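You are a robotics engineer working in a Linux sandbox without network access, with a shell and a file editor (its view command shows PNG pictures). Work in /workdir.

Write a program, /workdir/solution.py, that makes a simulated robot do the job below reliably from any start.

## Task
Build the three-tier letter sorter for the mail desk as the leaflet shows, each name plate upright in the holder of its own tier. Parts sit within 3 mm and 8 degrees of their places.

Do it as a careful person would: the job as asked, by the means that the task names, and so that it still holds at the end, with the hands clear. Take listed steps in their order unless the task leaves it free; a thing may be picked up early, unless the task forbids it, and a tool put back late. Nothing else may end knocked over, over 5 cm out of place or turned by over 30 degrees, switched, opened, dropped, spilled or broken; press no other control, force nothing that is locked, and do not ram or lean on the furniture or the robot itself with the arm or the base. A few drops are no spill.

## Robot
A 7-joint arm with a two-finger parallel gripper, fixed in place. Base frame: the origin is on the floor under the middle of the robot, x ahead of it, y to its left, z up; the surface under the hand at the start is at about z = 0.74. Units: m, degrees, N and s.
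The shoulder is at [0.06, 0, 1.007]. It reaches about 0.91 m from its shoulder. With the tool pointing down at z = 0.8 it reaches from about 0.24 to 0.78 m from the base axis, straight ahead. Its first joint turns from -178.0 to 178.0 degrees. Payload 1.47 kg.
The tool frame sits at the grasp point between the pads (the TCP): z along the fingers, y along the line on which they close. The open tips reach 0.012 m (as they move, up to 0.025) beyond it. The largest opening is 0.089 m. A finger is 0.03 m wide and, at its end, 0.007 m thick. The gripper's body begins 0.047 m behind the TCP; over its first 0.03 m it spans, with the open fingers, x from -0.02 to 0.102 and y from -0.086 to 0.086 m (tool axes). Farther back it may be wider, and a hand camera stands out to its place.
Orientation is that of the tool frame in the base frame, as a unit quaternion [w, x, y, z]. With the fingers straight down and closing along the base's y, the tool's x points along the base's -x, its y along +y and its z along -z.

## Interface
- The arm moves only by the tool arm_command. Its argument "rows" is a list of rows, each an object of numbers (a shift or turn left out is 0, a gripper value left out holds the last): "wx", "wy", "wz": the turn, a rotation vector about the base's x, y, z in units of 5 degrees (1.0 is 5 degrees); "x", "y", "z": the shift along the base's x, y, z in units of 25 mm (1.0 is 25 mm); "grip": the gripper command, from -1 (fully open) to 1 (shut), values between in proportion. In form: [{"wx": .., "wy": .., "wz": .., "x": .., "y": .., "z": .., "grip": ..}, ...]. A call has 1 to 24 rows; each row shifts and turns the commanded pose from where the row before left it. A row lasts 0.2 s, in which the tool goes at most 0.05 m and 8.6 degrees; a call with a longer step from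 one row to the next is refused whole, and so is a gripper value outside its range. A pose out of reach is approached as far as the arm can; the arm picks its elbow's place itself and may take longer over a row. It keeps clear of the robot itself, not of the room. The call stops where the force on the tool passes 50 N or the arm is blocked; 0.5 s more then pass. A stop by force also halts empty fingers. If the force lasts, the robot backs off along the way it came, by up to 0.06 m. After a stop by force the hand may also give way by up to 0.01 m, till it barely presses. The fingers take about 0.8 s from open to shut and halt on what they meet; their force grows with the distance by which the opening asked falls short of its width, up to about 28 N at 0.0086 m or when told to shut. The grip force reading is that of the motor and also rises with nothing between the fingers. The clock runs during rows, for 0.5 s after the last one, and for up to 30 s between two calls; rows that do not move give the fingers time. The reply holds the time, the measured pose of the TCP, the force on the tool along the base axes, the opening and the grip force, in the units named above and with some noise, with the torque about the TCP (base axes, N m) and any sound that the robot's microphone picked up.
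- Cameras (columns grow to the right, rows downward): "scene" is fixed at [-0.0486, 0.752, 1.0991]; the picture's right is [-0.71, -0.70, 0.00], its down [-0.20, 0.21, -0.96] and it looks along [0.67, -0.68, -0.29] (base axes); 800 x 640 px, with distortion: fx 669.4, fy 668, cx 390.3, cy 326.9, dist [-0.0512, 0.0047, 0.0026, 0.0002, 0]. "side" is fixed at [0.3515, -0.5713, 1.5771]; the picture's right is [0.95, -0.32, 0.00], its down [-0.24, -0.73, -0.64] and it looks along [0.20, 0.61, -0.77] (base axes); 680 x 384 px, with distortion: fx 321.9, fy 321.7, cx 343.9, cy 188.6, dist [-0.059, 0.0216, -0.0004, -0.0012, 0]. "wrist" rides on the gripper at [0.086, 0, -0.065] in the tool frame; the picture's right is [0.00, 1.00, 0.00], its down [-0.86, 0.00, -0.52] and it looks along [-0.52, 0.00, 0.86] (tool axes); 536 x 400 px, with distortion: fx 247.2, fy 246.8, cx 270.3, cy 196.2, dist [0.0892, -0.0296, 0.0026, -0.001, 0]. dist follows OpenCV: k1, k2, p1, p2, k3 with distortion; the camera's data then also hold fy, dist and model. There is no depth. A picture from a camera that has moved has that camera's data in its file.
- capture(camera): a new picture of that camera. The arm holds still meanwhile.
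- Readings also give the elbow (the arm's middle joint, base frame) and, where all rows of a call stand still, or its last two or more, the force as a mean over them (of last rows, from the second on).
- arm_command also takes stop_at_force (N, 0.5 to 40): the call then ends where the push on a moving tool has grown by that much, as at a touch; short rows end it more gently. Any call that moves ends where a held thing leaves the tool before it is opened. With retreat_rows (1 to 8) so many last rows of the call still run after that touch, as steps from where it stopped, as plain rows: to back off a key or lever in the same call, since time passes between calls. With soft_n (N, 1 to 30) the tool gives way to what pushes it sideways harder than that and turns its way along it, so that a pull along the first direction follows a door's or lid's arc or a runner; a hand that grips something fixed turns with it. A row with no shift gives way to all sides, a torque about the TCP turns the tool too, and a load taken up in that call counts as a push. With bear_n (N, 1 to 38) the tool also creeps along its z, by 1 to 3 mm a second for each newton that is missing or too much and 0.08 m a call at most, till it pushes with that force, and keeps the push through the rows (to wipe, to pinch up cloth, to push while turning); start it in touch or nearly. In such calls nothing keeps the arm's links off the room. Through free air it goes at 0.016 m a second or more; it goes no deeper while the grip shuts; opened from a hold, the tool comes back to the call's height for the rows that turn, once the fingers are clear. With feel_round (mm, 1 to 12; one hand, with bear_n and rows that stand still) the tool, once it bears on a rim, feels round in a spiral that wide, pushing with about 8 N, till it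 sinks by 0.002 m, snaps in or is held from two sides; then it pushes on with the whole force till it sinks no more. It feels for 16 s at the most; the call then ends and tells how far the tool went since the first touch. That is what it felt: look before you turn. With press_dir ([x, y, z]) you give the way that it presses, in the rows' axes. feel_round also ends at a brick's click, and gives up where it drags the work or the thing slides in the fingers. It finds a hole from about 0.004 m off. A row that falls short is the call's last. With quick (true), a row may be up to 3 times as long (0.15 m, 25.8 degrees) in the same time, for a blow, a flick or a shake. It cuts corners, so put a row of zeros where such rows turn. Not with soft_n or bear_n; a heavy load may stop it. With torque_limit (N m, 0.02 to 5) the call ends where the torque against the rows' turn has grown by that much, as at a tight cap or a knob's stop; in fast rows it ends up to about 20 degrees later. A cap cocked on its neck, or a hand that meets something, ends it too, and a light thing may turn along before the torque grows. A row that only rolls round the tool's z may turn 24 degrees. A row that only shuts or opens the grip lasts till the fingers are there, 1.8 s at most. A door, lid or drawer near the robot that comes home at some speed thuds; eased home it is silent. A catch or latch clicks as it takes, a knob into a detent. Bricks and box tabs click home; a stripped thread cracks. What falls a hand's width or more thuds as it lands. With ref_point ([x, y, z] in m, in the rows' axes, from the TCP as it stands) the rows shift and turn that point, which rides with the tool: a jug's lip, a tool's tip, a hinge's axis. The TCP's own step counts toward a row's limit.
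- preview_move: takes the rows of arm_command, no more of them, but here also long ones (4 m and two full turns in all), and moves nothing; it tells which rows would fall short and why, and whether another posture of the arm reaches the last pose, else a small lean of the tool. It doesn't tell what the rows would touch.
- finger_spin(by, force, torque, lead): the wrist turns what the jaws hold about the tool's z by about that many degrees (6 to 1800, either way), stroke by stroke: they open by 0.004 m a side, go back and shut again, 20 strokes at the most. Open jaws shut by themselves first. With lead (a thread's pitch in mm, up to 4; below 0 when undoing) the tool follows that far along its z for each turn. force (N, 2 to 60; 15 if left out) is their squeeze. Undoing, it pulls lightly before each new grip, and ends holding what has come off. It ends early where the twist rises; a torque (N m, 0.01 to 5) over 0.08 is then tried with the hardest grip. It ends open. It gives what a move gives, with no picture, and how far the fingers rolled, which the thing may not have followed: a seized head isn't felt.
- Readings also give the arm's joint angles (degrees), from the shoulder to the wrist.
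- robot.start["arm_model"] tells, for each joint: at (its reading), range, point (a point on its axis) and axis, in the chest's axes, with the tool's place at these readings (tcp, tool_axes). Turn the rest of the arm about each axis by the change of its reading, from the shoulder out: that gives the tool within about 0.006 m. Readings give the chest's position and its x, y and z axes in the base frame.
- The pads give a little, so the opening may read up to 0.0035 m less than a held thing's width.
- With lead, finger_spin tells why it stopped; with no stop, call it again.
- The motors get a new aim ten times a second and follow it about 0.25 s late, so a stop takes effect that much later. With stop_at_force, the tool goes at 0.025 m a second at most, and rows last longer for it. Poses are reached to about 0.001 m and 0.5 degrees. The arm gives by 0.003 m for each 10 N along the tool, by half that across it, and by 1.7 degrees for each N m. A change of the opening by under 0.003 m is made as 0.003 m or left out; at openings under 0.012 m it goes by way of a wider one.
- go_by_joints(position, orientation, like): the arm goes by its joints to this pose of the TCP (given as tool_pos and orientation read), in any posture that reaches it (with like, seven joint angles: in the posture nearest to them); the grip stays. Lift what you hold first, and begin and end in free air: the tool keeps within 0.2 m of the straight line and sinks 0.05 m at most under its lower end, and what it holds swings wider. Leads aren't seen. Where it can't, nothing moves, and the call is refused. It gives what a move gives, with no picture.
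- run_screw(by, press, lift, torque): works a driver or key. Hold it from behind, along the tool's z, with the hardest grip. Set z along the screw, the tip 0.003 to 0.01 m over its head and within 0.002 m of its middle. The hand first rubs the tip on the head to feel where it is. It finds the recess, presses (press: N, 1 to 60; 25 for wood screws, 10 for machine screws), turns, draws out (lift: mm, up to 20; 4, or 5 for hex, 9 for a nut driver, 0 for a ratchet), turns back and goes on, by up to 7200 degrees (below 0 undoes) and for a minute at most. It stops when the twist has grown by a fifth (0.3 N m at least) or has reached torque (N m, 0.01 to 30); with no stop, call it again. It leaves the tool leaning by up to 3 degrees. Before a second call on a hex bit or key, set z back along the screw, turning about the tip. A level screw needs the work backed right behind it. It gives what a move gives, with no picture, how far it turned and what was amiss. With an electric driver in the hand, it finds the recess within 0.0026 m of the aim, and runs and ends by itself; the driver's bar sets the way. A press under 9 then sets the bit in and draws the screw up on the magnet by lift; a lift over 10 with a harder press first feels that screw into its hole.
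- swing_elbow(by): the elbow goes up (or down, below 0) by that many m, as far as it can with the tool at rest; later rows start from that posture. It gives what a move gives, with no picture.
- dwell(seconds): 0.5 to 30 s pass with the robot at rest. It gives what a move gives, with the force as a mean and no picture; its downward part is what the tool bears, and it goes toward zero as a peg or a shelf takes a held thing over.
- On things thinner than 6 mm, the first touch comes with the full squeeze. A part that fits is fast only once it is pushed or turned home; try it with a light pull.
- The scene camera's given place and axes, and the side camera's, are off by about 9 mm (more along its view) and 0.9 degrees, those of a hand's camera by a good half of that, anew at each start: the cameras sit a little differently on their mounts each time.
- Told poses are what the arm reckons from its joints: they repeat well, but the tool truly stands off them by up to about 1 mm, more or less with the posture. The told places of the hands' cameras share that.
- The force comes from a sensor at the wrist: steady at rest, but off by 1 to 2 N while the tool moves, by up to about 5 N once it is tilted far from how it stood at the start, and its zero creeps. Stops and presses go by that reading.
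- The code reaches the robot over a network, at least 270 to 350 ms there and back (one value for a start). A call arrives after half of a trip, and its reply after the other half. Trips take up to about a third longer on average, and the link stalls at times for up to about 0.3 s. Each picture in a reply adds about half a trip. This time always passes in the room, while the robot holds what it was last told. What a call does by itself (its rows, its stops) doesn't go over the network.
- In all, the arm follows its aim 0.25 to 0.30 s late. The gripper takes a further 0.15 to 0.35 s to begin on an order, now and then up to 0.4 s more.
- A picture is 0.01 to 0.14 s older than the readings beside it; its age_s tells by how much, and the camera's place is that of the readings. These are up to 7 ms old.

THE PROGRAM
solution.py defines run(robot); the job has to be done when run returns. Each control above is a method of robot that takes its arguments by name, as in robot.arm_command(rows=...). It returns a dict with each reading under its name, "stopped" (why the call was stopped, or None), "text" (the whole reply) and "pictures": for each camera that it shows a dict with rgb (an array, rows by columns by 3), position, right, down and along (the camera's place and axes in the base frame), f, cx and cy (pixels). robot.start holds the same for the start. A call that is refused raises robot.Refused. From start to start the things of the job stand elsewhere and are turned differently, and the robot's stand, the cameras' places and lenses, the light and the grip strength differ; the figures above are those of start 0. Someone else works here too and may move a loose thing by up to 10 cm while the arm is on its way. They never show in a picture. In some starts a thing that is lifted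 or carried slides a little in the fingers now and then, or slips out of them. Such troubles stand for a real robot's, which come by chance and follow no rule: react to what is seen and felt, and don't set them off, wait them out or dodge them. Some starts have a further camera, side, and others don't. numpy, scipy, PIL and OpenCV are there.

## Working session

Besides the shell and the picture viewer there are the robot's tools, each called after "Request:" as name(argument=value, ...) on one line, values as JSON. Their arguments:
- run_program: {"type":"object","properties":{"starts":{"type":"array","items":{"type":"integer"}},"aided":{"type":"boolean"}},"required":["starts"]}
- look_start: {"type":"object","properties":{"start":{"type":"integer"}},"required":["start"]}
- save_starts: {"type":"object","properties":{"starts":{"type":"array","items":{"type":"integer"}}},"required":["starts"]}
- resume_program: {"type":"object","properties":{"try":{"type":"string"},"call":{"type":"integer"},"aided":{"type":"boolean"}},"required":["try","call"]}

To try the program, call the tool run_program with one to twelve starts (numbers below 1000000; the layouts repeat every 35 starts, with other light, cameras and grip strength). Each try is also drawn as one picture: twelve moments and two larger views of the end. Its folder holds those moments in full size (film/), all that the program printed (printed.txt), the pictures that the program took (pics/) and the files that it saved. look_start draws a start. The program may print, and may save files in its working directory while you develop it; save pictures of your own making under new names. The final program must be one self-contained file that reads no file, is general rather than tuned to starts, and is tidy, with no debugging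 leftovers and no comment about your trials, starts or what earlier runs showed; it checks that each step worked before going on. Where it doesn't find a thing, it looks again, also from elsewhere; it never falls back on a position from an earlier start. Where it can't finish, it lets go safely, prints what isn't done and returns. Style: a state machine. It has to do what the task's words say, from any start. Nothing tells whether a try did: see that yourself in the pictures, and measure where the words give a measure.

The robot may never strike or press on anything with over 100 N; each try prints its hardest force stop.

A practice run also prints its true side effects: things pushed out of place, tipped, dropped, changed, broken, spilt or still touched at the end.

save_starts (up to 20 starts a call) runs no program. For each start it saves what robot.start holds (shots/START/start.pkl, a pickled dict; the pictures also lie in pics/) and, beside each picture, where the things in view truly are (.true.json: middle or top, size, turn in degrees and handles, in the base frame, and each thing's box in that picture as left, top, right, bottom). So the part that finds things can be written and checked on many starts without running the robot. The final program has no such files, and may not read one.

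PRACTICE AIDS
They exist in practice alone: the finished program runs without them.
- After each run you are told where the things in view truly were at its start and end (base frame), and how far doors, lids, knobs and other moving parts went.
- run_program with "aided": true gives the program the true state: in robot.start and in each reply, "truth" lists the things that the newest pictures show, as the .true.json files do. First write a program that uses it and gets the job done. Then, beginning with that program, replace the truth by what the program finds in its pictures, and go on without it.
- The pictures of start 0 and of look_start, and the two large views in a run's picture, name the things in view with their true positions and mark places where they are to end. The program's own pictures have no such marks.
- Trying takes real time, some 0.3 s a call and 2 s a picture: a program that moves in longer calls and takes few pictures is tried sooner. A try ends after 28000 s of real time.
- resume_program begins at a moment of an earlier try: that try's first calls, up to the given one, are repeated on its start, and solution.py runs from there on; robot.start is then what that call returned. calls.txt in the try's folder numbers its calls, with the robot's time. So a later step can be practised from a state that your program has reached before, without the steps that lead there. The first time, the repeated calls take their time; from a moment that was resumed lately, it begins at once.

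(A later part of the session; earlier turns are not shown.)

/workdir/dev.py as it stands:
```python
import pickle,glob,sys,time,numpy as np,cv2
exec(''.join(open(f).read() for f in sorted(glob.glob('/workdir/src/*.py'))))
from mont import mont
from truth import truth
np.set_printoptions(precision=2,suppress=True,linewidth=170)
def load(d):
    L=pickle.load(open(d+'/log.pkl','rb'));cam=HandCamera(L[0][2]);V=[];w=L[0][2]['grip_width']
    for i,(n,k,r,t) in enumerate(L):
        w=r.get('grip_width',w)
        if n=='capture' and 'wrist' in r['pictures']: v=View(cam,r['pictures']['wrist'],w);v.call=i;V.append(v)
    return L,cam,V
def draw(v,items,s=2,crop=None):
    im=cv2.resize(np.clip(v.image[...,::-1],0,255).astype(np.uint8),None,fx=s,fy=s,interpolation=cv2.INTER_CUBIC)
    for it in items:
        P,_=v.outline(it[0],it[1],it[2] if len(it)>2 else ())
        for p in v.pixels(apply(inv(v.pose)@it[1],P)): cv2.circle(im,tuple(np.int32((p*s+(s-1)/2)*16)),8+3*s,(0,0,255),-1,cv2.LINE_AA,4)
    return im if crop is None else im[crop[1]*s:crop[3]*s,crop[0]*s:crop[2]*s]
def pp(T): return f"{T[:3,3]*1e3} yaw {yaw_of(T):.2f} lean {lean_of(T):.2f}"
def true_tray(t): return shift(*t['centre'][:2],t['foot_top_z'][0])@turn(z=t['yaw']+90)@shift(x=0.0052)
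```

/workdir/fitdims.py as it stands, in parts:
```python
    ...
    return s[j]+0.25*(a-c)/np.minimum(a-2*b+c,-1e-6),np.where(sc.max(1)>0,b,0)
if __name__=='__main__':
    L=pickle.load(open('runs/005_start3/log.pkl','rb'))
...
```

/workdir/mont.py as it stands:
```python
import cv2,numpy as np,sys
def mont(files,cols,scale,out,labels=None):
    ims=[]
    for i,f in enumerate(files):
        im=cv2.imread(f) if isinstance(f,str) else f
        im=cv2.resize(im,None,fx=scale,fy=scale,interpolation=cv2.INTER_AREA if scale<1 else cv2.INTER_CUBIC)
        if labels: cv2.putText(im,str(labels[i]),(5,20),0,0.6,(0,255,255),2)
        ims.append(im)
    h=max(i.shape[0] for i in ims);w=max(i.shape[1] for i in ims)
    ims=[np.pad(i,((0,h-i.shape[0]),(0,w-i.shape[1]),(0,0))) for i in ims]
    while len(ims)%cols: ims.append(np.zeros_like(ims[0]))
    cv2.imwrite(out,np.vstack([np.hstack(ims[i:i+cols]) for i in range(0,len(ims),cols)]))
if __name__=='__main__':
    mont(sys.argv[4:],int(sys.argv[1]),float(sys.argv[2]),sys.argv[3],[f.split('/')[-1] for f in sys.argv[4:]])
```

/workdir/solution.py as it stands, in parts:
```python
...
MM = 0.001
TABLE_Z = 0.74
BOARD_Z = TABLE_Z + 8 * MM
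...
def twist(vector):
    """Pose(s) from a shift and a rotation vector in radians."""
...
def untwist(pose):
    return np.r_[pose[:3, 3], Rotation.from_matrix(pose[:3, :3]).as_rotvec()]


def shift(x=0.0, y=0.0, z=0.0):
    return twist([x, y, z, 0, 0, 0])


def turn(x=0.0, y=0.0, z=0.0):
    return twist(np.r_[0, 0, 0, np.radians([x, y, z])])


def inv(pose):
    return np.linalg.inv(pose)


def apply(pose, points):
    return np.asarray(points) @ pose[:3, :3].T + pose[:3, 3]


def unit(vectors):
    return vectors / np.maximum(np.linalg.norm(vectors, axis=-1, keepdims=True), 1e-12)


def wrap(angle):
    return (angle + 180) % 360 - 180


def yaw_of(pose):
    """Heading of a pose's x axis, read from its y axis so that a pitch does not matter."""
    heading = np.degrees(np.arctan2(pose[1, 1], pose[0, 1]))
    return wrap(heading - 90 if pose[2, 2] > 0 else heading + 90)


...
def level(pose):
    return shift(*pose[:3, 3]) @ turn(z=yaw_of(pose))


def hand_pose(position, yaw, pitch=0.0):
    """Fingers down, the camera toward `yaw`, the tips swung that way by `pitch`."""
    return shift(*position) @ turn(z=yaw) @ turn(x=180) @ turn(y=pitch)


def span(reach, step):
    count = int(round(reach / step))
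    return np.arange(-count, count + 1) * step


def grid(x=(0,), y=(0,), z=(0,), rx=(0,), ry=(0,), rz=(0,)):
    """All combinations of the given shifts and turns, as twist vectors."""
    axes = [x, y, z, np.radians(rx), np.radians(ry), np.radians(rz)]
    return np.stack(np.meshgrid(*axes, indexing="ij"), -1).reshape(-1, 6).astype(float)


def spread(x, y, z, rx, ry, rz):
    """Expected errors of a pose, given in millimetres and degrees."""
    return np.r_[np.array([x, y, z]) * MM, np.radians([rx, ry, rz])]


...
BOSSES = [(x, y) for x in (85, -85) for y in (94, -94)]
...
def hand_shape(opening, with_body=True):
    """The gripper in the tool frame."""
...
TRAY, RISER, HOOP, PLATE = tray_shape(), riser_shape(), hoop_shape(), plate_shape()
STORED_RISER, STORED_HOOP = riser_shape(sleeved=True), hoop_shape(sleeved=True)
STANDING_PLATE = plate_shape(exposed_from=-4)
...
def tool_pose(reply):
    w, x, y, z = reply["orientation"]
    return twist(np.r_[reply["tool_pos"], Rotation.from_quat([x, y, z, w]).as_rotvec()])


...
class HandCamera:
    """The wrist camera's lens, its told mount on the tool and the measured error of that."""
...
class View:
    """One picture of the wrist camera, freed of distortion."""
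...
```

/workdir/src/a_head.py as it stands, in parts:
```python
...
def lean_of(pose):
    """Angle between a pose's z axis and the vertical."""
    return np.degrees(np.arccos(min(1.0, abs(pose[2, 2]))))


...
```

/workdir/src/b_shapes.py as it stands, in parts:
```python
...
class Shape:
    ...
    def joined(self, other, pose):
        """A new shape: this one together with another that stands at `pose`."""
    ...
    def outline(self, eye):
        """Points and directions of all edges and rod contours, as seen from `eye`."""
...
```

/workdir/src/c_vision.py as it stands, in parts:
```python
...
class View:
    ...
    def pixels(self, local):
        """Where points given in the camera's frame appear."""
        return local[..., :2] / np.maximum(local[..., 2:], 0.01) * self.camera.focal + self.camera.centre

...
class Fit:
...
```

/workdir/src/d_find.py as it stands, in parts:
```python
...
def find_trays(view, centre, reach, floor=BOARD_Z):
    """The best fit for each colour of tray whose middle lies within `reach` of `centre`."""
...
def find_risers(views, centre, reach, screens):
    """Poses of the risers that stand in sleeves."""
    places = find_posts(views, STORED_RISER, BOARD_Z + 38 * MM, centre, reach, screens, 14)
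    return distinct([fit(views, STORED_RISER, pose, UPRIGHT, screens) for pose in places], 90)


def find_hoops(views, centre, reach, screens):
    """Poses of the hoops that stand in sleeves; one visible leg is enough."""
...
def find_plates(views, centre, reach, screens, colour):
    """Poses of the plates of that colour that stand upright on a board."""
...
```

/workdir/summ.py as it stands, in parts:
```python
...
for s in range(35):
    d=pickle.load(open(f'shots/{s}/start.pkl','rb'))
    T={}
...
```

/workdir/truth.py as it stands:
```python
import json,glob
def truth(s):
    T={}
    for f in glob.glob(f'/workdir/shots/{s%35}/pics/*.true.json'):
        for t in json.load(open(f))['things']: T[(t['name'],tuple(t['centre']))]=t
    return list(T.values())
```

```bash
cd /workdir; cat > src/e_arm.py <<'E'
# ---------------------------------------------------------------- the arm

SHOULDER = np.array([0.06, 0.0, 1.007])
FULL_OPENING = 0.0888
FAST, STEADY, SLOW, CREEP = 45 * MM, 20 * MM, 4 * MM, 1.2 * MM  # the way gone in one row


def bearing(position):
    return np.degrees(np.arctan2(position[1] - SHOULDER[1], position[0] - SHOULDER[0]))


def wrist_turn(pose):
    """Turn of the hand from the middle of the last joint's range."""
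    return wrap(yaw_of(pose) - bearing(pose[:3, 3]))


def reach_margin(pose):
    """How much farther the wrist could go out or in; below zero the pose is out of reach."""
    axis = pose[:3, 2]
    flange = pose[:3, 3] - 0.247 * axis - SHOULDER
    outward = flange - (0, 0, 0.15)
    distance = np.linalg.norm(flange - 0.076 * unit(outward - (outward @ axis) * axis))
    return min(0.64 - distance, distance - 0.13)


def blend(start, goal, share):
    """A pose between two others, reached without winding the wrist past its ends."""
    position = start[:3, 3] + share * (goal[:3, 3] - start[:3, 3])
    yaw = bearing(position) + wrist_turn(start) + share * (wrist_turn(goal) - wrist_turn(start))
    first, last = (untwist(inv(hand_pose(pose[:3, 3], yaw_of(pose))) @ pose) for pose in (start, goal))
    return hand_pose(position, yaw) @ twist(first + share * (last - first))


def way_between(start, goal):
    """Shift and rotation vector along the base's axes."""
    return np.r_[goal[:3, 3] - start[:3, 3], untwist(goal @ inv(start))[3:]]


def moved(pose, way):
    result = twist(np.r_[0, 0, 0, way[3:]]) @ pose
    result[:3, 3] = pose[:3, 3] + way[:3]
    return result


class Arm:
    """Moves the tool through poses and keeps track of what it was last told."""

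    def __init__(self, robot):
        self.robot = robot
        self.reply = robot.start
        self.aim = self.pose
        self.camera = HandCamera(robot.start)

    @property
    def pose(self):
        return tool_pose(self.reply)

    @property
    def opening(self):
        return self.reply["grip_width"]

    @property
    def force(self):
        return np.array(self.reply["ft_force"])

    def look(self):
        return View(self.camera, self.robot.capture(camera="wrist")["pictures"]["wrist"], self.opening)

    def move(self, *legs, opening=None, touch=None):
        """Runs (pose, pace) legs in straight lines.  True unless something stopped the tool."""
        rows, aims = [], [self.aim]
        for goal, pace in legs:
            way = way_between(aims[-1], goal)
            length = max(np.linalg.norm(way[:3]) / pace, np.degrees(np.linalg.norm(way[3:])) / min(8.4, 300 * pace))
            count = max(1, int(np.ceil(length - 1e-6)))
            values = np.r_[way[:3] / 0.025, np.degrees(way[3:]) / 5] / count
            for _ in range(count):
                rows.append(dict(zip(("x", "y", "z", "wx", "wy", "wz"), values.tolist())))
                aims.append(moved(aims[-1], way / count))
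        if opening is not None:
            rows[0]["grip"] = self._grip_value(opening)
        options = {"stop_at_force": touch} if touch else {}
        for first in range(0, len(rows), 24):
            self.reply = self.robot.arm_command(rows=rows[first:first + 24], **options)
            self.aim = aims[min(first + 24, len(rows))]
            if self.reply["stopped"] or np.linalg.norm(self.aim[:3, 3] - self.pose[:3, 3]) > 8 * MM:
                self.aim = self.pose
                return False
        return True

    def align(self, goal, lever):
        """Takes up what the joints fall short by, till points `lever` from the tool are in place."""
        for _ in range(3):
            way = way_between(self.pose, goal)
            if np.linalg.norm(way[:2]) + lever * np.linalg.norm(way[3:]) < 0.5 * MM:
                break
            if not self.move((moved(self.aim, way), SLOW)):
                return False
        self.aim = self.pose
        return True

    def grip(self, opening):
        self.reply = self.robot.arm_command(rows=[{"grip": self._grip_value(opening)}])

    @staticmethod
    def _grip_value(opening):
        return float(np.clip(1 - 2 * opening / FULL_OPENING, -1, 1))

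    def straighten(self, goal):
        """Goes to a pose in free air with the elbow over the arm, where reach and wrist range are largest."""
        x, y, z, w = Rotation.from_matrix(goal[:3, :3]).as_quat().tolist()
        posture = [float(bearing(goal[:3, 3])), 10, 0, 105, 0, 70, float(-wrist_turn(goal))]
        self.reply = self.robot.go_by_joints(position=goal[:3, 3].tolist(), orientation=[w, x, y, z], like=posture)
        self.aim = self.pose


E
cat > src/f_kit.py <<'E'
# ---------------------------------------------------------------- the kit and the leaflet

@dataclass(eq=False)
class Kind:
    """How parts of one kind look and how they are handled."""
    shape: Shape
    stored: Shape       # together with what it stands in on the board
    width: float        # between the pads
    opening: float      # of the fingers before the grasp
    depth: float        # how far it goes into its seat
    lever: float        # from the grip to the farthest pin or hole
    grips: list         # where the pads take it, x toward the camera
    pitches: tuple      # leans of the hand that still give a sound grip
    turns: tuple        # turns about the vertical that leave it the same
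    play: np.ndarray    # how loosely its place in the fingers is known, in the tool's frame


ALL_ROUND = tuple(range(0, 360, 30))
PLATES = Kind(PLATE, STANDING_PLATE, 3 * MM, 20 * MM, 9 * MM, 0.03,
              [shift(z=13 * MM) @ turn(z=yaw) for yaw in (0, 180)], (0, 10, -10), (0, 180),
              spread(0.5, 0.2, 0.5, 0.2, 0.5, 0.2))
RISERS = Kind(RISER, STORED_RISER, 15 * MM, 35 * MM, 16 * MM, 0.04,
              [shift(z=6 * MM) @ turn(z=yaw) for yaw in ALL_ROUND], (0, 10, 20, 30), ALL_ROUND,
              spread(0.5, 0.2, 0.5, 0.2, 0.5, 0.01))
HOOPS = Kind(HOOP, STORED_HOOP, 8 * MM, 30 * MM, 16 * MM, 0.09,
             [shift(z=57 * MM) @ turn(z=yaw) for yaw in (0, 180)], (0, 10, -10), (0, 180),
             spread(0.5, 0.2, 0.5, 2, 1, 0.3))
TIERS = Kind(TRAY, TRAY, 3 * MM, 26 * MM, 16 * MM, 0.15,
             [shift(y=y * MM, z=21 * MM) @ turn(z=yaw) for y in (84.5, -84.5) for yaw in (0, 180)], (0, 10, -10), (0,),
             spread(1, 0.3, 1, 3, 2, 0.5))
KINDS = {"plate": PLATES, "riser": RISERS, "hoop": HOOPS, "tier": TIERS}
PAD_CENTRE = 14 * MM  # beyond the TCP, with the fingers nearly shut


@dataclass(eq=False)
class Part:
    name: str
    pose: np.ndarray
    shape: Shape        # as it looks where it is; a tier's includes the small parts put into it
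    placed: bool = False

    @property
    def kind(self):
        return KINDS[self.name.split()[-1]]


@dataclass(eq=False)
class Step:
    name: str           # of the part to put in
    tier: str           # that takes it
    seat: np.ndarray    # in that tier's frame
    part: Part = None

    def __str__(self):
        return f"{self.name} onto the {self.tier}"


def leaflet_steps():
    steps = []
    for tier, plate, above in (("black", "red", "blue"), ("blue", "yellow", "white"), ("white", "green", None)):
        tier = f"{tier} tier"
        steps.append(Step(f"{plate} plate", tier, shift(-125.2 * MM, 0, 19 * MM) @ turn(z=90)))
        if above:
            steps += [Step("riser", tier, shift(x * MM, y * MM, 60 * MM)) for x, y in BOSSES]
            steps.append(Step(f"{above} tier", tier, shift(z=80 * MM)))
        else:
            steps += [Step("hoop", tier, shift(0, y * MM, 24 * MM)) for y in (94, -94)]
    return steps


class Room:
    """A map of the heights of all that stands on the table."""
    CELL, CORNER, SIZE = 4 * MM, np.array([-0.3, -0.9]), (350, 450)

    def __init__(self, parts, base):
        self.heights = np.full(self.SIZE, TABLE_Z, np.float32)
        for part in parts:
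            points = apply(part.pose, part.shape.hull)
            np.maximum.at(self.heights, self._cells(points), points[:, 2])
        if base is not None:
            self._add_leaflet(base)
        self._widened = {}

    def _cells(self, points):
        return tuple(np.clip((points[:, :2] - self.CORNER) // self.CELL, 0, np.array(self.SIZE) - 1).astype(int).T)

    def _add_leaflet(self, base):
        """The leaflet leans back from right behind the lowest tier."""
        x, y = (np.indices(self.SIZE) + 0.5) * self.CELL + self.CORNER[:, None, None]
        slope = TABLE_Z + np.clip(2.5 * (x - base[0, 3] - 0.13), 0, 0.25) * (abs(y - base[1, 3]) < 0.2)
        self.heights = np.maximum(self.heights, slope.astype(np.float32))

    def intrusion(self, points, margin):
        """How far each point lies under the top of anything within `margin` of it."""
        if margin not in self._widened:
            disc = cv2.getStructuringElement(cv2.MORPH_ELLIPSE, (2 * round(margin / self.CELL) + 1,) * 2)
            self._widened[margin] = cv2.dilate(self.heights, disc)
        return self._widened[margin][self._cells(points)] - points[:, 2]

    def strain(self, pose, hull):
        """How ill a tool pose suits the arm and the room; over 100 it cannot be used."""
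        points = apply(pose, hull)
        crowding = sum(weight * np.maximum(self.intrusion(points, margin), 0).sum()
                       for margin, weight in ((8 * MM, 300), (20 * MM, 10), (40 * MM, 1)))
        reach = min(reach_margin(pose), reach_margin(shift(z=0.06) @ pose))
        winding = abs(wrist_turn(pose))
        return crowding + (max(0, 0.03 - reach) / 0.003) ** 2 + winding / 90 + (max(0, winding - 135) / 3) ** 2


E
cat > src/g_task.py <<'E'
# ---------------------------------------------------------------- the state machine

class State(Enum):
    SURVEY = auto()
    CALIBRATE = auto()
    TAKE_STOCK = auto()
    CHOOSE = auto()
    SEARCH = auto()
    INSPECT = auto()
    GRASP = auto()
    AIM = auto()
    INSERT = auto()
    VERIFY = auto()
    FINISH = auto()
    GIVE_UP = auto()
    DONE = auto()


SURVEY_Z = 1.13
LOWEST_TRAVEL_Z = 0.82
CONVINCING = 0.55


class Builder:
    def __init__(self, robot):
        self.arm = Arm(robot)
        self.steps = leaflet_steps()
        self.parts = []
        self.sightings = []
        self.part = None        # the one being worked on
        self.hold = None        # the tool's pose in that part's frame
        self.holding = False
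        self.attempts = 0
        self.trouble = ""

    def run(self):
        state = State.SURVEY
        while state is not State.DONE:
            state = getattr(self, state.name.lower())()

    # ------------------------------------------------------------ what is known

    @property
    def step(self):
        return next((step for step in self.steps if step.part is None), None)

    def named(self, name):
        return next((part for part in self.parts if part.name == name), None)

    def seat(self):
        return self.named(self.step.tier).pose @ self.step.seat

    def room(self, without=None):
        base = self.named("black tier")
        return Room([part for part in self.parts if part is not without], base and base.pose)

    def screens(self, without):
        return [(part.shape, part.pose) for part in self.parts if part is not without and part.kind is TIERS]

    def fail(self, trouble):
        self.trouble = trouble
        return State.GIVE_UP

    # ------------------------------------------------------------ moving and looking

    def travel(self, goal, opening=None):
        """Takes the hand, and what it holds, to a pose over everything on the way."""
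        start, hull, pace = self.arm.aim, hand_shape(max(self.arm.opening, opening or 0)).hull, FAST
        if self.holding:
            hull = np.vstack([hull, apply(inv(self.hold), self.part.shape.hull)])
            pace = STEADY if self.part.kind is TIERS else FAST
        count = int(max(np.linalg.norm(goal[:2, 3] - start[:2, 3]) / (0.8 * pace),
                        abs(wrist_turn(goal) - wrist_turn(start)) / min(7, 250 * pace)) + 0.7)
        legs = []
        if count:
            room = self.room(without=self.part if self.holding else None)
            path = [blend(start, goal, share) for share in np.linspace(0, 1, count + 1)]
            needed = []
            for pose in path:
                points = apply(pose, hull)
                lift = max(room.intrusion(points, 28 * MM).max() + 15 * MM, LOWEST_TRAVEL_Z - points[:, 2].min(), 0)
                needed.append(pose[2, 3] + lift)
            heights = np.minimum(np.maximum.accumulate(needed), np.maximum.accumulate(needed[::-1])[::-1])
            legs = [(shift(z=height - pose[2, 3]) @ pose, pace) for pose, height in zip(path, heights)]
        return self.arm.move(*legs, (goal, STEADY), (goal, STEADY), opening=opening)

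    def view_of(self, point, distance, yaw, pitch, opening=None):
        """A picture with `point` in its middle."""
        eye = hand_pose((0, 0, 0), yaw, pitch) @ self.arm.camera.mount
        self.travel(hand_pose(point - eye[:3, 3] - distance * eye[:3, 2], yaw, pitch), opening)
        return self.arm.look()

    def refit(self, part, view, screens=()):
        """Measures a standing part anew, near where it was.  True if it is there."""
        result = locate([view], part.shape, level(part.pose), spread(2, 2, 0.7, 0.2, 0.2, 2),
                        grid(span(0.006, 0.001), span(0.006, 0.001), rz=(0,) if part.kind is RISERS else span(2, 1)),
                        [*self.screens(part), *screens])
        if result.support > CONVINCING and result.count > 30:
            part.pose = result.pose
            return True
        return False

    def sight_tier(self, part, view):
        """Adds a picture of a tier to those that measure the camera's mounting."""
        result = locate([view], TRAY, part.pose, FLAT, grid(span(0.008, 0.002), span(0.008, 0.002), span(0.006, 0.003)))
        if result.support > CONVINCING:
            self.sightings.append((part.name, view, inv(view.pose) @ result.pose))
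            self.adjust_camera()
        return result.support > CONVINCING

    def adjust_camera(self):
        tiers = [part for part in self.parts if part.kind is TIERS]
        rough = {}
        for tier in tiers:
            rough[tier.name] = level(tier.pose)
            rough[tier.name][2, 3] = TABLE_Z if tier.name == "black tier" else BOARD_Z
        poses = calibrate(self.arm.camera, self.sightings, rough)
        for tier in tiers:
            tier.pose = poses[tier.name]

    # ------------------------------------------------------------ the states

    def survey(self):
        """Finds the three tiers from high above."""
        self.arm.move((shift(z=SURVEY_Z - self.arm.aim[2, 3]) @ self.arm.aim, FAST))
        for number, (x, y) in enumerate([(0.5, 0.3), (0.52, 0.06), (0.5, -0.18), (0.38, -0.2), (0.38, 0.35), (0.6, 0.1)]):
            goal = hand_pose((x, y, SURVEY_Z), bearing((x, y)) / 2, 18)
            if number == 0:
                self.arm.straighten(goal)
            self.travel(goal)
            view = self.arm.look()
            for colour, result in find_trays(view, (x, y), 0.25).items():
                name = f"{colour} tier"
                if not self.named(name):
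                    self.parts.append(Part(name, result.pose, TRAY))
                self.sightings.append((name, view, inv(view.pose) @ result.pose))
            if number >= 2 and len(self.parts) == 3:
                self.adjust_camera()
                return State.TAKE_STOCK
        return self.fail("not all three tiers were found")

    def take_stock(self):
        """Finds the small parts on the boards beside the base tier."""
        base = self.named("black tier")
        for tier in (self.named("white tier"), self.named("blue tier")):
            side = np.sign(tier.pose[1, 3] - base.pose[1, 3])
            centre = tier.pose[:3, 3] + (-0.03, 0.05 * side, 0.02)
            views = [self.view_of(centre, 0.3, bearing(centre) + swing * side, 12) for swing in (-60, 60)]
            for view in views:
                self.sight_tier(tier, view)
            self.list_parts(views, centre, 0.27, {step.name for step in self.steps})
        return State.CALIBRATE

    def list_parts(self, views, centre, reach, names):
        for name in sorted(names):
            kind, place = KINDS[name.split()[-1]], (views, centre, reach, self.screens(None))
            if kind is TIERS:
                continue
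            poses = (find_risers(*place) if kind is RISERS else find_hoops(*place) if kind is HOOPS
                     else find_plates(*place, name.split()[0]))
            self.parts += [Part(name, pose, kind.stored) for pose in poses
                           if all(np.linalg.norm(pose[:3, 3] - part.pose[:3, 3]) > 0.02 for part in self.parts)]

    def calibrate(self):
        """Close pictures from opposite sides tell where the camera sits on the hand."""
        base = self.named("black tier")
        for yaw in (90, -90):
            self.sight_tier(base, self.view_of(base.pose[:3, 3] + (0, 0, 0.02), 0.19, yaw, 0))
        return State.CHOOSE

    def choose(self):
        """Picks the part for the leaflet's next step."""
        if self.step is None:
            return State.FINISH
        spare = [part for part in self.parts if part.name == self.step.name and not part.placed]
        if not spare:
            return State.SEARCH
        next_tier = self.named("blue tier" if self.step.tier == "black tier" else "white tier")
        self.part = min(spare, key=lambda part: np.linalg.norm(part.pose[:2, 3] - SHOULDER[:2])
                        + (np.linalg.norm(part.pose[:2, 3] - next_tier.pose[:2, 3]) > 0.3))
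        return State.INSPECT

    def search(self):
        return self.fail(f"no {self.step.name} was found")

    def place_options(self, room, hold):
        """(strain, tool pose) for each way round that the part may go into its seat."""
        kind = self.part.kind
        hull = hand_shape(kind.opening).hull
        poses = [self.seat() @ turn(z=yaw) @ hold for yaw in kind.turns]
        return [(room.strain(pose, hull), pose) for pose in poses]

    def inspect(self):
        """Plans a grasp that also suits the seat, and measures the part from right above it."""
        part, kind, room = self.part, self.part.kind, self.room(without=self.part)
        hull, options = hand_shape(kind.opening).hull, []
        for grip, pitch in itertools.product(kind.grips, kind.pitches):
            hold = grip @ hand_pose((0, 0, 0), 0, pitch) @ shift(z=-PAD_CENTRE)
            options.append((room.strain(level(part.pose) @ hold, hull) + abs(pitch) / 4
                            + min(strain for strain, _ in self.place_options(room, hold)), hold))
        _, self.hold = min(options, key=lambda option: option[0])
        before = part.pose
        self.travel(shift(z=0.05) @ level(part.pose) @ self.hold, kind.opening)
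        if not self.refit(part, self.arm.look()):
            self.parts.remove(part)
            return State.SEARCH
        return State.INSPECT if np.linalg.norm(part.pose[:3, 3] - before[:3, 3]) > 5 * MM else State.GRASP

    def grasp(self):
        arm, part, kind = self.arm, self.part, self.part.kind
        goal = level(part.pose) @ self.hold
        if not (arm.move((shift(z=0.04) @ goal, STEADY), (goal, 5 * MM), touch=8) and arm.align(goal, 0.03)):
            return self.fail(f"the fingers did not get round the {part.name}")
        arm.grip(0)
        if abs(arm.opening - kind.width) > 2 * MM:
            return self.fail(f"the {part.name} is not in the fingers")
        measured = untwist(inv(self.hold) @ inv(level(part.pose)) @ arm.pose)
        self.hold = self.hold @ twist(measured * (1, 0, 1, 0, 1, 0))
        self.holding, part.shape = True, kind.shape
        arm.move((shift(z=0.004) @ arm.aim, SLOW), (shift(z=0.025) @ arm.aim, 2 * SLOW))
        return State.AIM

    def aim(self):
        """Brings the part over its seat, and measures both it and the seat in one picture."""
        arm, part, kind, tier = self.arm, self.part, self.part.kind, self.named(self.step.tier)
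        _, goal = min(self.place_options(self.room(without=part), self.hold), key=lambda option: option[0])
        self.travel(shift(z=kind.depth + 0.015) @ goal)
        if arm.opening < kind.width - 2 * MM:
            return self.fail(f"the {part.name} left the fingers")
        view = arm.look()
        slides = grid(x=span(0.008, 0.001), z=span(0.008, 0.001), ry=span(8, 2),
                      rx=span(6, 1) if kind in (TIERS, HOOPS) else (0,))
        result = locate([view], part.shape, view.tool @ inv(self.hold), kind.play, slides, frame=self.hold)
        self.hold, part.pose = inv(result.pose) @ view.tool, result.pose
        if not self.refit(tier, view, [(part.shape, part.pose)]):
            return self.fail(f"the {tier.name} has moved")
        return State.INSERT

    def insert(self):
        arm, kind = self.arm, self.part.kind
        goal = min((self.seat() @ turn(z=yaw) @ self.hold for yaw in kind.turns),
                   key=lambda pose: np.linalg.norm(way_between(arm.pose, pose)))
        entry = shift(z=kind.depth + 3 * MM) @ goal
        arm.move((shift(z=6 * MM) @ entry, SLOW), (entry, SLOW))
        arm.align(entry, kind.lever)
        top = arm.aim
        drop = top[2, 3] - goal[2, 3]
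        arm.move((shift(z=-7 * MM) @ top, CREEP), (shift(z=3 * MM - drop) @ top, 2 * CREEP),
                 (shift(z=-drop - 1 * MM) @ top, CREEP), touch=4)
        if arm.pose[2, 3] - goal[2, 3] > 3 * MM:
            return self.fail(f"the {self.part.name} did not go in")
        arm.grip(kind.opening)
        self.holding, self.part.pose = False, arm.pose @ inv(self.hold)
        arm.move((shift(z=0.05) @ arm.aim, STEADY), (shift(z=0.05) @ arm.aim, STEADY))
        return State.VERIFY

    def verify(self):
        part, tier, view = self.part, self.named(self.step.tier), self.arm.look()
        part.pose = self.seat()
        self.refit(part, view)
        part.placed, step = True, self.step
        step.part = part
        if part.kind is not TIERS:
            tier.shape = tier.shape.joined(part.shape, step.seat)
            self.parts.remove(part)
        return State.CHOOSE

    def finish(self):
        self.arm.move((shift(z=SURVEY_Z - self.arm.aim[2, 3]) @ self.arm.aim, FAST))
        print("The letter sorter is built.")
        return State.DONE

    def give_up(self):
        print(f"Stopped: {self.trouble}. Not done: " + "; ".join(str(step) for step in self.steps if step.part is None))
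        return State.DONE


def run(robot):
    Builder(robot).run()
E
cat > devlog.py <<'E'


import pickle as _pk, time as _tm, sys as _sys
_TRACE = []
def _note(*a): _TRACE.append(' '.join(str(x) for x in a))
def _f(v, k=1): return np.array2string(np.asarray(v) * k, precision=1, suppress_small=True, max_line_width=200)
_U = np.array([1e3, 1e3, 1e3, 57.3, 57.3, 57.3])
class _Logged:
    def __init__(s, robot, replay=None, upto=0):
        s._r = robot; s.replay = replay; s.upto = upto; s.start = replay[0][2] if replay else robot.start
        s.Refused = robot.Refused if robot else RuntimeError; s.log = [('start', {}, s.start, 0)]; s.t0 = _tm.time()
    def __getattr__(s, name):
        def call(**k):
            n = len(s.log)
            if n <= s.upto:
                assert s.replay[n][0] == name, (n, name, s.replay[n][0])
                k, r = s.replay[n][1:3]
            elif s._r is None: raise StopIteration
            else: r = getattr(s._r, name)(**k)
            s.log.append((name, k, r, _tm.time() - s.t0))
            if name == 'capture': _note(f'  #{n} capture')
            else: _note(f'  #{n}', name[:5], len(k.get('rows', ())), 't', r['t'], _f(r['tool_pos'], 1e3), 'F', r['ft_force'], 'w', round(r['grip_width'] * 1e3, 1), 'j3', r['joint angles'][2], r['stopped'] or '')
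            return r
        return call
_locate = locate
def locate(views, shape, guess, errors, twists, screens=(), blur=1.2, frame=np.eye(4)):
    r = _locate(views, shape, guess, errors, twists, screens, blur, frame)
    who = _sys._getframe(1).f_code.co_name
    if who != 'find_trays':
        _note(f'    {who} n={r.count} s={r.support:.2f} d', _f(untwist(inv(guess @ frame) @ r.pose @ frame) * _U), 'at', _f(r.pose[:3, 3], 1e3), round(yaw_of(r.pose), 1))
        _FITS.append((who, len(_ROBOT[0].log) - 1, views, shape, guess, r, screens))
    return r
_FITS, _ROBOT, _B = [], [None], [None]
def _wrap_state(name):
    f = getattr(Builder, name)
    def g(self):
        _B[0] = self; _note(name.upper(), self.step, f'[after call {len(_ROBOT[0].log) - 1}]'); return f(self)
    setattr(Builder, name, g)
for _s in State:
    if _s is not State.DONE: _wrap_state(_s.name.lower())
_run = run
def run(robot):
    _ROBOT[0] = r = _Logged(robot, _pk.load(open(_REPLAY[0] + '/log.pkl', 'rb')), _REPLAY[1]) if _REPLAY else _Logged(robot)
    try:
        _run(r)
    finally:
        _pk.dump(r.log, open('log.pkl', 'wb')); open('trace.txt', 'w').write('\n'.join(_TRACE) + '\n')
E
cat > mk.sh <<'E'
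#!/bin/bash
# mk.sh [run_dir call] : development build;  mk.sh final : the plain program
cd /workdir
cat src/*.py > solution.py
[ "$1" = final ] && exit
cat devlog.py >> solution.py
if [ -n "$1" ]; then echo "_REPLAY=('/workdir/$1',$2)" >> solution.py; else echo "_REPLAY=None" >> solution.py; fi
python -m py_compile solution.py
E
chmod +x mk.sh; ./mk.sh; cat runs/007_start4/calls.txt | head -8
```

```text
1 5.5 s arm_command
2 6.8 s swing_elbow
3 7.1 s capture
4 10.9 s arm_command
5 11.2 s capture
6 14.9 s arm_command
7 15.3 s capture
8 19.7 s arm_command
```

```bash
cd /workdir; cat > dry.py <<'E'
from dev import *
class Fake:
    def __init__(s,st): s.start=st; s.T=tool_pose(st); s.w=0.0888; s.t=0; s.minreach=1; s.maxturn=0
    def rep(s):
        x,y,z,w=Rotation.from_matrix(s.T[:3,:3]).as_quat()
        return dict(tool_pos=s.T[:3,3].tolist(),orientation=[w,x,y,z],grip_width=s.w,stopped=None,ft_force=[0,0,0],**{'joint angles':[0]*7})
    def arm_command(s,rows,**k):
        assert 1<=len(rows)<=24
        for r in rows:
            v=np.r_[[r.get(a,0)*.025 for a in'xyz'],np.radians([r.get('w'+a,0)*5 for a in'xyz'])]
            assert np.linalg.norm(v[:3])<=.05 and np.linalg.norm(v[3:])<=np.radians(8.6)
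            s.T=moved(s.T,v); s.minreach=min(s.minreach,reach_margin(s.T)); s.maxturn=max(s.maxturn,abs(wrist_turn(s.T)))
            if 'grip' in r: s.w=(1-r['grip'])/2*.0888 if r['grip']<1 else s.b.part.kind.width
        s.t+=.2*len(rows)+.9
        return s.rep()
def locate(views,shape,guess,*a,**k): return Fit(guess,.8,200)
class VV: pass
def setup(s):
    st=pickle.load(open(f'shots/{s}/start.pkl','rb'));F=Fake(st);F.T=hand_pose((.5,.1,1.1),0);st.update(F.rep());b=Builder(F);F.b=b
    def look(): v=VV();v.tool=F.T;return v
    b.arm.look=look
    for t in truth(s):
        n=t['name'].split();c=t['centre']
        if n[-1]=='tier': P=Part(n[0]+' tier',true_tray(t),TRAY)
        elif n[-1]=='riser': P=Part('riser',shift(*c),STORED_RISER)
        elif n[-1]=='hoop': P=Part('hoop',shift(*c[:2],.75)@turn(z=t['yaw']+90),STORED_HOOP)
        else: P=Part(n[0]+' plate',shift(*c)@turn(z=t['yaw']+(90 if t['size'][0]<.01 else 0)),STANDING_PLATE)
        b.parts.append(P)
    return F,b
if __name__=='__main__':
  for s in map(int,sys.argv[1:]):
    F,b=setup(s);state=State.CHOOSE;out=[];t0=time.time()
    while state is not State.DONE and state is not State.FINISH:
        if state in(State.GRASP,State.INSERT):
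            T=b.arm.aim;T=shift(z=-.05 if state is State.GRASP else -.015-b.part.kind.depth)@T
            out.append((b.part.name[:1]+b.part.name.split()[-1][0]+':' if state is State.GRASP else '>')+f"{yaw_of(T):.0f}"+(f"/{lean_of(T):.0f}" if lean_of(T)>1 and state is State.GRASP else '')+(f"({x:.0f})" if (x:=b.room(b.part).strain(T,hand_shape(b.part.kind.opening).hull))>8 else ''))
        state=getattr(b,state.name.lower())()
    print(s,len(truth(s)),f"t{F.t:.0f} cpu{time.time()-t0:.0f} r{F.minreach*1e3:.0f} w{F.maxturn:.0f}",' '.join(out).replace(' >','>'))
E
python dry.py 0 3 4 13 25 33 29 20
```

```text
Traceback (most recent call last):
  File "/workdir/dry.py", line 37, in <module>
    state=getattr(b,state.name.lower())()
  File "<string>", line 1109, in inspect
  File "<string>", line 1000, in refit
  File "<string>", line 508, in locate
  File "<string>", line 480, in scan
AttributeError: 'VV' object has no attribute 'outline'
```

```bash
cd /workdir; sed -i 's/^class VV: pass/import dev; dev.locate=locate\nclass VV: pass/' dry.py; python dry.py 0 3 4 13 25 33 29 20; python -c "
from truth import truth
for t in truth(4): print(t['name'],t['centre'],t['size'],t['yaw'])"
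```

```text
0 16 t367 cpu3 r34 w143 rp:90>88 rr:30>58 rr:0/10>-62 rr:0/20>28 rr:30/30>-2 bt:-179(8)>-2 yp:90>88 rr:-30>28 rr:-30>-2 rr:0>28 rr:-30/10>-2 wt:0>-2 gp:-90>88 hh:-90>-2 hh:90>-2
3 16 t348 cpu3 r41 w80 rp:90>90 rr:0>60 rr:30>-60 rr:30/10>30 rr:30/20>-0 bt:0>0 yp:90>90 rr:0>30 rr:-30>-30 rr:-30>30 rr:-30>-0 wt:0>0 gp:-90>90 hh:-90>0 hh:90>0
4 16 t356 cpu3 r33 w89 rp:90>90 rr:30>60 rr:30>-60 rr:30>30 rr:30>-0 bt:0>0 yp:90>90 rr:-90>30 rr:-90>-30 rr:-90/10>30 rr:-30>-0 wt:-91>0 gp:-86>90 hh:-86>0 hh:90>0
13 16 t369 cpu3 r26 w127 rp:90/10>-87(1428) rr:0>33 rr:30/10>63 rr:30/10>63 rr:60/20>33 bt:-180>3 yp:90>93 rr:0>33 rr:-30>63 rr:-30>33 rr:-30>33 wt:-88(8)>3 gp:-90>93 hh:-90/10>3 hh:90>3
25 16 t396 cpu3 r-5 w154 rp:90/10>-95(1330) rr:30>-5 rr:0/10>25 rr:0/20>-5 rr:30/30>25 bt:-180(8)>-5 yp:90>85 rr:-30>-5 rr:-30>25 rr:0>-5 rr:-30/10>25 wt:-180(40)>-5 gp:-90>85 hh:-90>-5 hh:90>-5
33 16 t382 cpu3 r7 w158 rp:90/10>-87(1416) rr:30>3 rr:30/10>33 rr:30/20>3 rr:30/30>33 bt:-1>3 yp:90>93 rr:-30>3 rr:-30>33 rr:-30>33 rr:-30>33 wt:-4>-177(62) gp:-94>93 hh:-94>3 hh:90>3
29 16 t351 cpu3 r24 w89 rp:90>90 rr:30>60 rr:30>-60 rr:30/10>-0 rr:30/20>-0 bt:0>0 yp:90>90 rr:-30>30 rr:-30>-30 rr:-30/10>-0 rr:-30/10>-0 wt:0>0 gp:-90>90 hh:-90>-0 hh:90>0
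20 16 t349 cpu3 r26 w65 rp:90>91 rr:30>61 rr:30>61 rr:30>31 rr:60/10>-59 bt:0>1 yp:90>91 rr:-30>31 rr:-30>31 rr:-30>31 rr:-30>1 wt:0>1 gp:-90>91 hh:-90>1 hh:90>1
black letter tier [0.502, 0.004, 0.76] [0.207, 0.25, 0.04] -90.0
blue letter tier [0.477, 0.264, 0.768] [0.207, 0.25, 0.04] -90.0
tier riser [0.405, 0.438, 0.786] [0.015, 0.015, 0.072] -90.0
tier riser [0.46, 0.438, 0.786] [0.015, 0.015, 0.072] -90.0
tier riser [0.515, 0.438, 0.786] [0.015, 0.015, 0.072] -90.0
tier riser [0.57, 0.438, 0.786] [0.015, 0.015, 0.072] -90.0
carrying hoop [0.308, 0.26, 0.781] [0.015, 0.185, 0.063] 0.0
red name plate [0.308, 0.428, 0.763] [0.06, 0.003, 0.03] -90.0
yellow name plate [0.353, 0.428, 0.763] [0.06, 0.003, 0.03] -90.0
white letter tier [0.463, -0.253, 0.768] [0.207, 0.25, 0.04] 179.0
tier riser [0.415, -0.412, 0.786] [0.015, 0.015, 0.072] -86.0
tier riser [0.47, -0.408, 0.786] [0.015, 0.015, 0.072] -86.0
tier riser [0.524, -0.404, 0.786] [0.015, 0.015, 0.072] -86.0
tier riser [0.579, -0.4, 0.786] [0.015, 0.015, 0.072] -86.0
carrying hoop [0.305, -0.241, 0.781] [0.015, 0.185, 0.063] 4.0
green name plate [0.334, -0.407, 0.763] [0.06, 0.003, 0.03] -86.0
```

Request:
run_program(starts=[38], aided=true)

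```text
start 38: the program ran to its end; ended at 88 s after 33 calls; force stops 0; side effects: sorter plate0 is still touched; picture: runs/008_start38/film.png
truly, at the start (base frame, m): black letter tier middle [0.518, 0.057, 0.76], turned -90.0 degrees; blue letter tier middle [0.527, 0.314, 0.768], turned -90.0 degrees; tier riser middle [0.455, 0.488, 0.786], turned -90.0 degrees; tier riser middle [0.51, 0.488, 0.786], turned -90.0 degrees; tier riser middle [0.565, 0.488, 0.786], turned -90.0 degrees; tier riser middle [0.62, 0.488, 0.786], turned -90.0 degrees; carrying hoop middle [0.358, 0.31, 0.781], turned 0.0 degrees; red name plate middle [0.358, 0.478, 0.763], turned -90.0 degrees; yellow name plate middle [0.403, 0.478, 0.763], turned -90.0 degrees; white letter tier middle [0.527, -0.174, 0.768], turned -90.0 degrees; tier riser middle [0.455, -0.348, 0.786], turned -90.0 degrees; tier riser middle [0.51, -0.348, 0.786], turned -90.0 degrees; tier riser middle [0.565, -0.348, 0.786], turned -90.0 degrees; tier riser middle [0.62, -0.348, 0.786], turned -90.0 degrees; carrying hoop middle [0.358, -0.17, 0.781], turned 0.0 degrees; green name plate middle [0.375, -0.338, 0.763], turned -90.0 degrees
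truly, at the end (base frame, m): black letter tier middle [0.518, 0.057, 0.76], turned -89.0 degrees; blue letter tier middle [0.527, 0.314, 0.768], turned -90.0 degrees; tier riser middle [0.455, 0.488, 0.786], turned -90.0 degrees; tier riser middle [0.51, 0.488, 0.786], turned -90.0 degrees; tier riser middle [0.565, 0.488, 0.786], turned -90.0 degrees; tier riser middle [0.62, 0.488, 0.786], turned -90.0 degrees; carrying hoop middle [0.358, 0.31, 0.781], turned 0.0 degrees; red name plate middle [0.398, 0.044, 0.766], turned -89.0 degrees; yellow name plate middle [0.403, 0.478, 0.763], turned -90.0 degrees; white letter tier middle [0.527, -0.174, 0.768], turned -90.0 degrees; tier riser middle [0.455, -0.348, 0.786], turned -90.0 degrees; tier riser middle [0.51, -0.348, 0.786], turned -90.0 degrees; tier riser middle [0.565, -0.348, 0.786], turned -90.0 degrees; tier riser middle [0.62, -0.348, 0.786], turned -90.0 degrees; carrying hoop middle [0.358, -0.17, 0.781], turned 0.0 degrees; green name plate middle [0.375, -0.338, 0.763], turned -90.0 degrees
Stopped: the red plate did not go in. Not done: red plate onto the black tier; riser onto the black tier; riser onto the black tier; riser onto the black tier; riser onto the black tier; blue tier onto the black tier; yellow plate onto the blue tier; riser onto the blue tier; riser onto the blue tier; riser onto the blue tier; riser onto the blue tier; white tier onto the blue tier; green plate onto the white tier; hoop onto the white tier; hoop onto the white tier
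```

```bash
cd /workdir; cat runs/008_start38/trace.txt; cat > rp.py <<'E'
"""offline replay of a logged run with the present code"""
import sys,glob,pickle,numpy as np,cv2
exec(''.join(open(f).read() for f in sorted(glob.glob('/workdir/src/*.py')))+open('/workdir/devlog.py').read())
from mont import mont
np.set_printoptions(precision=2,suppress=True,linewidth=170)
def replay(d,upto=None):
    L=pickle.load(open(d+'/log.pkl','rb'));_TRACE.clear();_FITS.clear()
    _ROBOT[0]=r=_Logged(None,L,upto or len(L)-1)
    try:_run(r)
    except (StopIteration,AssertionError) as e: print('replay ends',repr(e))
    return L,_B[0]
def draw(v,items,s=2,crop=None):
    im=cv2.resize(np.clip(v.image[...,::-1],0,255).astype(np.uint8),None,fx=s,fy=s,interpolation=cv2.INTER_CUBIC)
    for it,col in zip(items,[(0,0,255),(0,255,0),(255,255,0)]*9):
        P,_=v.outline(it[0],it[1],it[2] if len(it)>2 else ())
        for p in v.pixels(apply(inv(v.pose)@it[1],P)): cv2.circle(im,tuple(np.int32((p*s+(s-1)/2)*16)),8+3*s,col,-1,cv2.LINE_AA,4)
    return im if crop is None else im[crop[1]*s:crop[3]*s,crop[0]*s:crop[2]*s]
def show(call,s=2,crop=None):
    F=[f for f in _FITS if f[1]==call];return draw(F[0][2][-1],[(f[3],f[5].pose,f[6]) for f in F],s,crop)
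if __name__=='__main__':
    replay(sys.argv[1],max(map(int,sys.argv[3:]))+1);ims=[show(int(c),int(sys.argv[2])) for c in sys.argv[3:]];mont(ims,min(2,len(ims)),1,'v/a.png',sys.argv[3:])
E
```

```text
SURVEY red plate onto the black tier [after call 0]
  #1 arm_c 3 t 1.4 [ 433.6   97.6 1129.5] F [-0.1, 0.1, 0.2] w 88.7 j3 -52.1 
  #2 go_by 0 t 5.7 [ 500.1  299.8 1129.8] F [-0.1, 0.3, 0.1] w 88.7 j3 -3.5 
  #3 arm_c 2 t 7.1 [ 499.5  300.4 1130. ] F [0.1, 0.2, 0.1] w 88.7 j3 -3.6 
  #4 capture
  #5 arm_c 10 t 11.9 [ 520.    60.5 1129.8] F [0.2, 0.3, 0.0] w 88.7 j3 -12.4 
  #6 capture
  #7 arm_c 10 t 16.7 [ 500.3 -180.3 1130.6] F [0.0, 0.2, 0.1] w 88.7 j3 -31.3 
  #8 capture
TAKE_STOCK red plate onto the black tier [after call 8]
  #9 arm_c 10 t 21.6 [ 524.9 -212.1  970.4] F [-0.2, 0.2, 0.4] w 88.7 j3 -45.1 
  #10 capture
  #11 arm_c 20 t 27.1 [ 504.8 -253.8  970.7] F [0.0, 0.0, 0.1] w 88.7 j3 -43.3 
  #12 capture
    sight_tier n=409 s=0.87 d [ 1.3  0.9  0.2  0.   0.1 -0. ] at [ 533.9 -175.3  748.6] -0.1
    sight_tier n=426 s=0.88 d [-1.5  0.2 -0.4 -0.1 -0.  -0. ] at [ 530.7 -174.2  748.1] -0.1
  #13 arm_c 20 t 35.9 [526.2 354.7 970.7] F [0.1, 0.2, -0.1] w 88.7 j3 -14.6 
  #14 capture
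  #15 arm_c 20 t 41.6 [496.2 390.6 970.6] F [0.1, -0.1, 0.1] w 88.7 j3 5.2 
  #16 capture
    sight_tier n=430 s=0.85 d [-0.3  0.1  0.1 -0.   0.1  0. ] at [531.4 314.  748.1] -0.0
    sight_tier n=437 s=0.82 d [ 0.1 -0.1  0.2 -0.2 -0.   0.1] at [531.5 313.9 748.3] 0.0
CALIBRATE red plate onto the black tier [after call 16]
  #17 arm_c 12 t 49.5 [521.1  67.4 858.2] F [0.3, 0.0, -0.1] w 88.7 j3 -7.6 
  #18 capture
    sight_tier n=377 s=0.76 d [ 0.1 -0.2  0.3 -0.1  0.2 -0. ] at [523.1  56.7 740.4] 0.5
  #19 arm_c 24 t 55.8 [521.7  47.3 858.3] F [-0.2, 0.0, -0.2] w 88.7 j3 -23.4 
  #20 arm_c 5 t 57.8 [521.2  44.6 858.4] F [0.1, 0.0, -0.1] w 88.7 j3 -24.8 
  #21 capture
    sight_tier n=374 s=0.78 d [-0.3  0.3 -0.2 -0.   0.  -0. ] at [522.7  57.1 740.2] 0.5
CHOOSE red plate onto the black tier [after call 21]
INSPECT red plate onto the black tier [after call 21]
  #22 arm_c 24 t 65.0 [415.6 320.4 846.7] F [0.3, 0.0, 0.0] w 20.1 j3 0.0 
  #23 arm_c 15 t 68.9 [355.5 476.3 840.7] F [0.0, 0.1, 0.2] w 20.1 j3 10.4 
  #24 capture
    refit n=58 s=0.79 d [-0.1 -0.1  0.1 -0.  -0.   1.2] at [357.4 477.8 762.9] 90.6
GRASP red plate onto the black tier [after call 24]
  #25 arm_c 9 t 72.4 [355.7 476.6 790.3] F [0.1, 0.1, 0.1] w 20.1 j3 10.1 
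  #26 arm_c 1 t 73.7 [357.4 478.1 789.2] F [-0.7, 0.6, 0.5] w 20.1 j3 10.2 
  #27 arm_c 1 t 75.2 [357.6 477.9 790.1] F [0.5, -0.2, 0.0] w 2.7 j3 10.2 
  #28 arm_c 4 t 77.0 [357.8 477.8 815. ] F [0.1, 0.2, 0.2] w 2.7 j3 10.8 
AIM red plate onto the black tier [after call 28]
  #29 arm_c 18 t 81.5 [397.1  55.2 811.1] F [0.3, 0.0, 0.1] w 2.7 j3 -12.8 
  #30 capture
    aim n=54 s=0.53 d [ 8.2  0.1 -4.1  0.1  8.1  0.1] at [395.7  67.  788.3] 90.3
    refit n=130 s=0.69 d [ 0.4  0.5  0.4 -0.1  0.   0.1] at [523.2  57.4 740.8] 0.6
INSERT red plate onto the black tier [after call 30]
  #31 arm_c 9 t 84.7 [398.1  46.9 796.5] F [0.0, -0.1, -0.1] w 2.7 j3 -9.5 
  #32 arm_c 1 t 85.8 [397.9  47.8 796.9] F [1.3, -0.2, -0.2] w 2.7 j3 -9.4 
  #33 arm_c 12 t 87.8 [397.9  48.  792.7] F [0.5, 0.3, 0.0] w 2.7 j3 -9.4 stopped in row 6: the force on the tool changed by as much as was asked; the commanded pose now lies on the row's line, as far along as the tool got
GIVE_UP red plate onto the black tier [after call 33]
```

```bash
cd /workdir; python rp.py runs/008_start38 2 24 30
```

```text
replay ends StopIteration()
```

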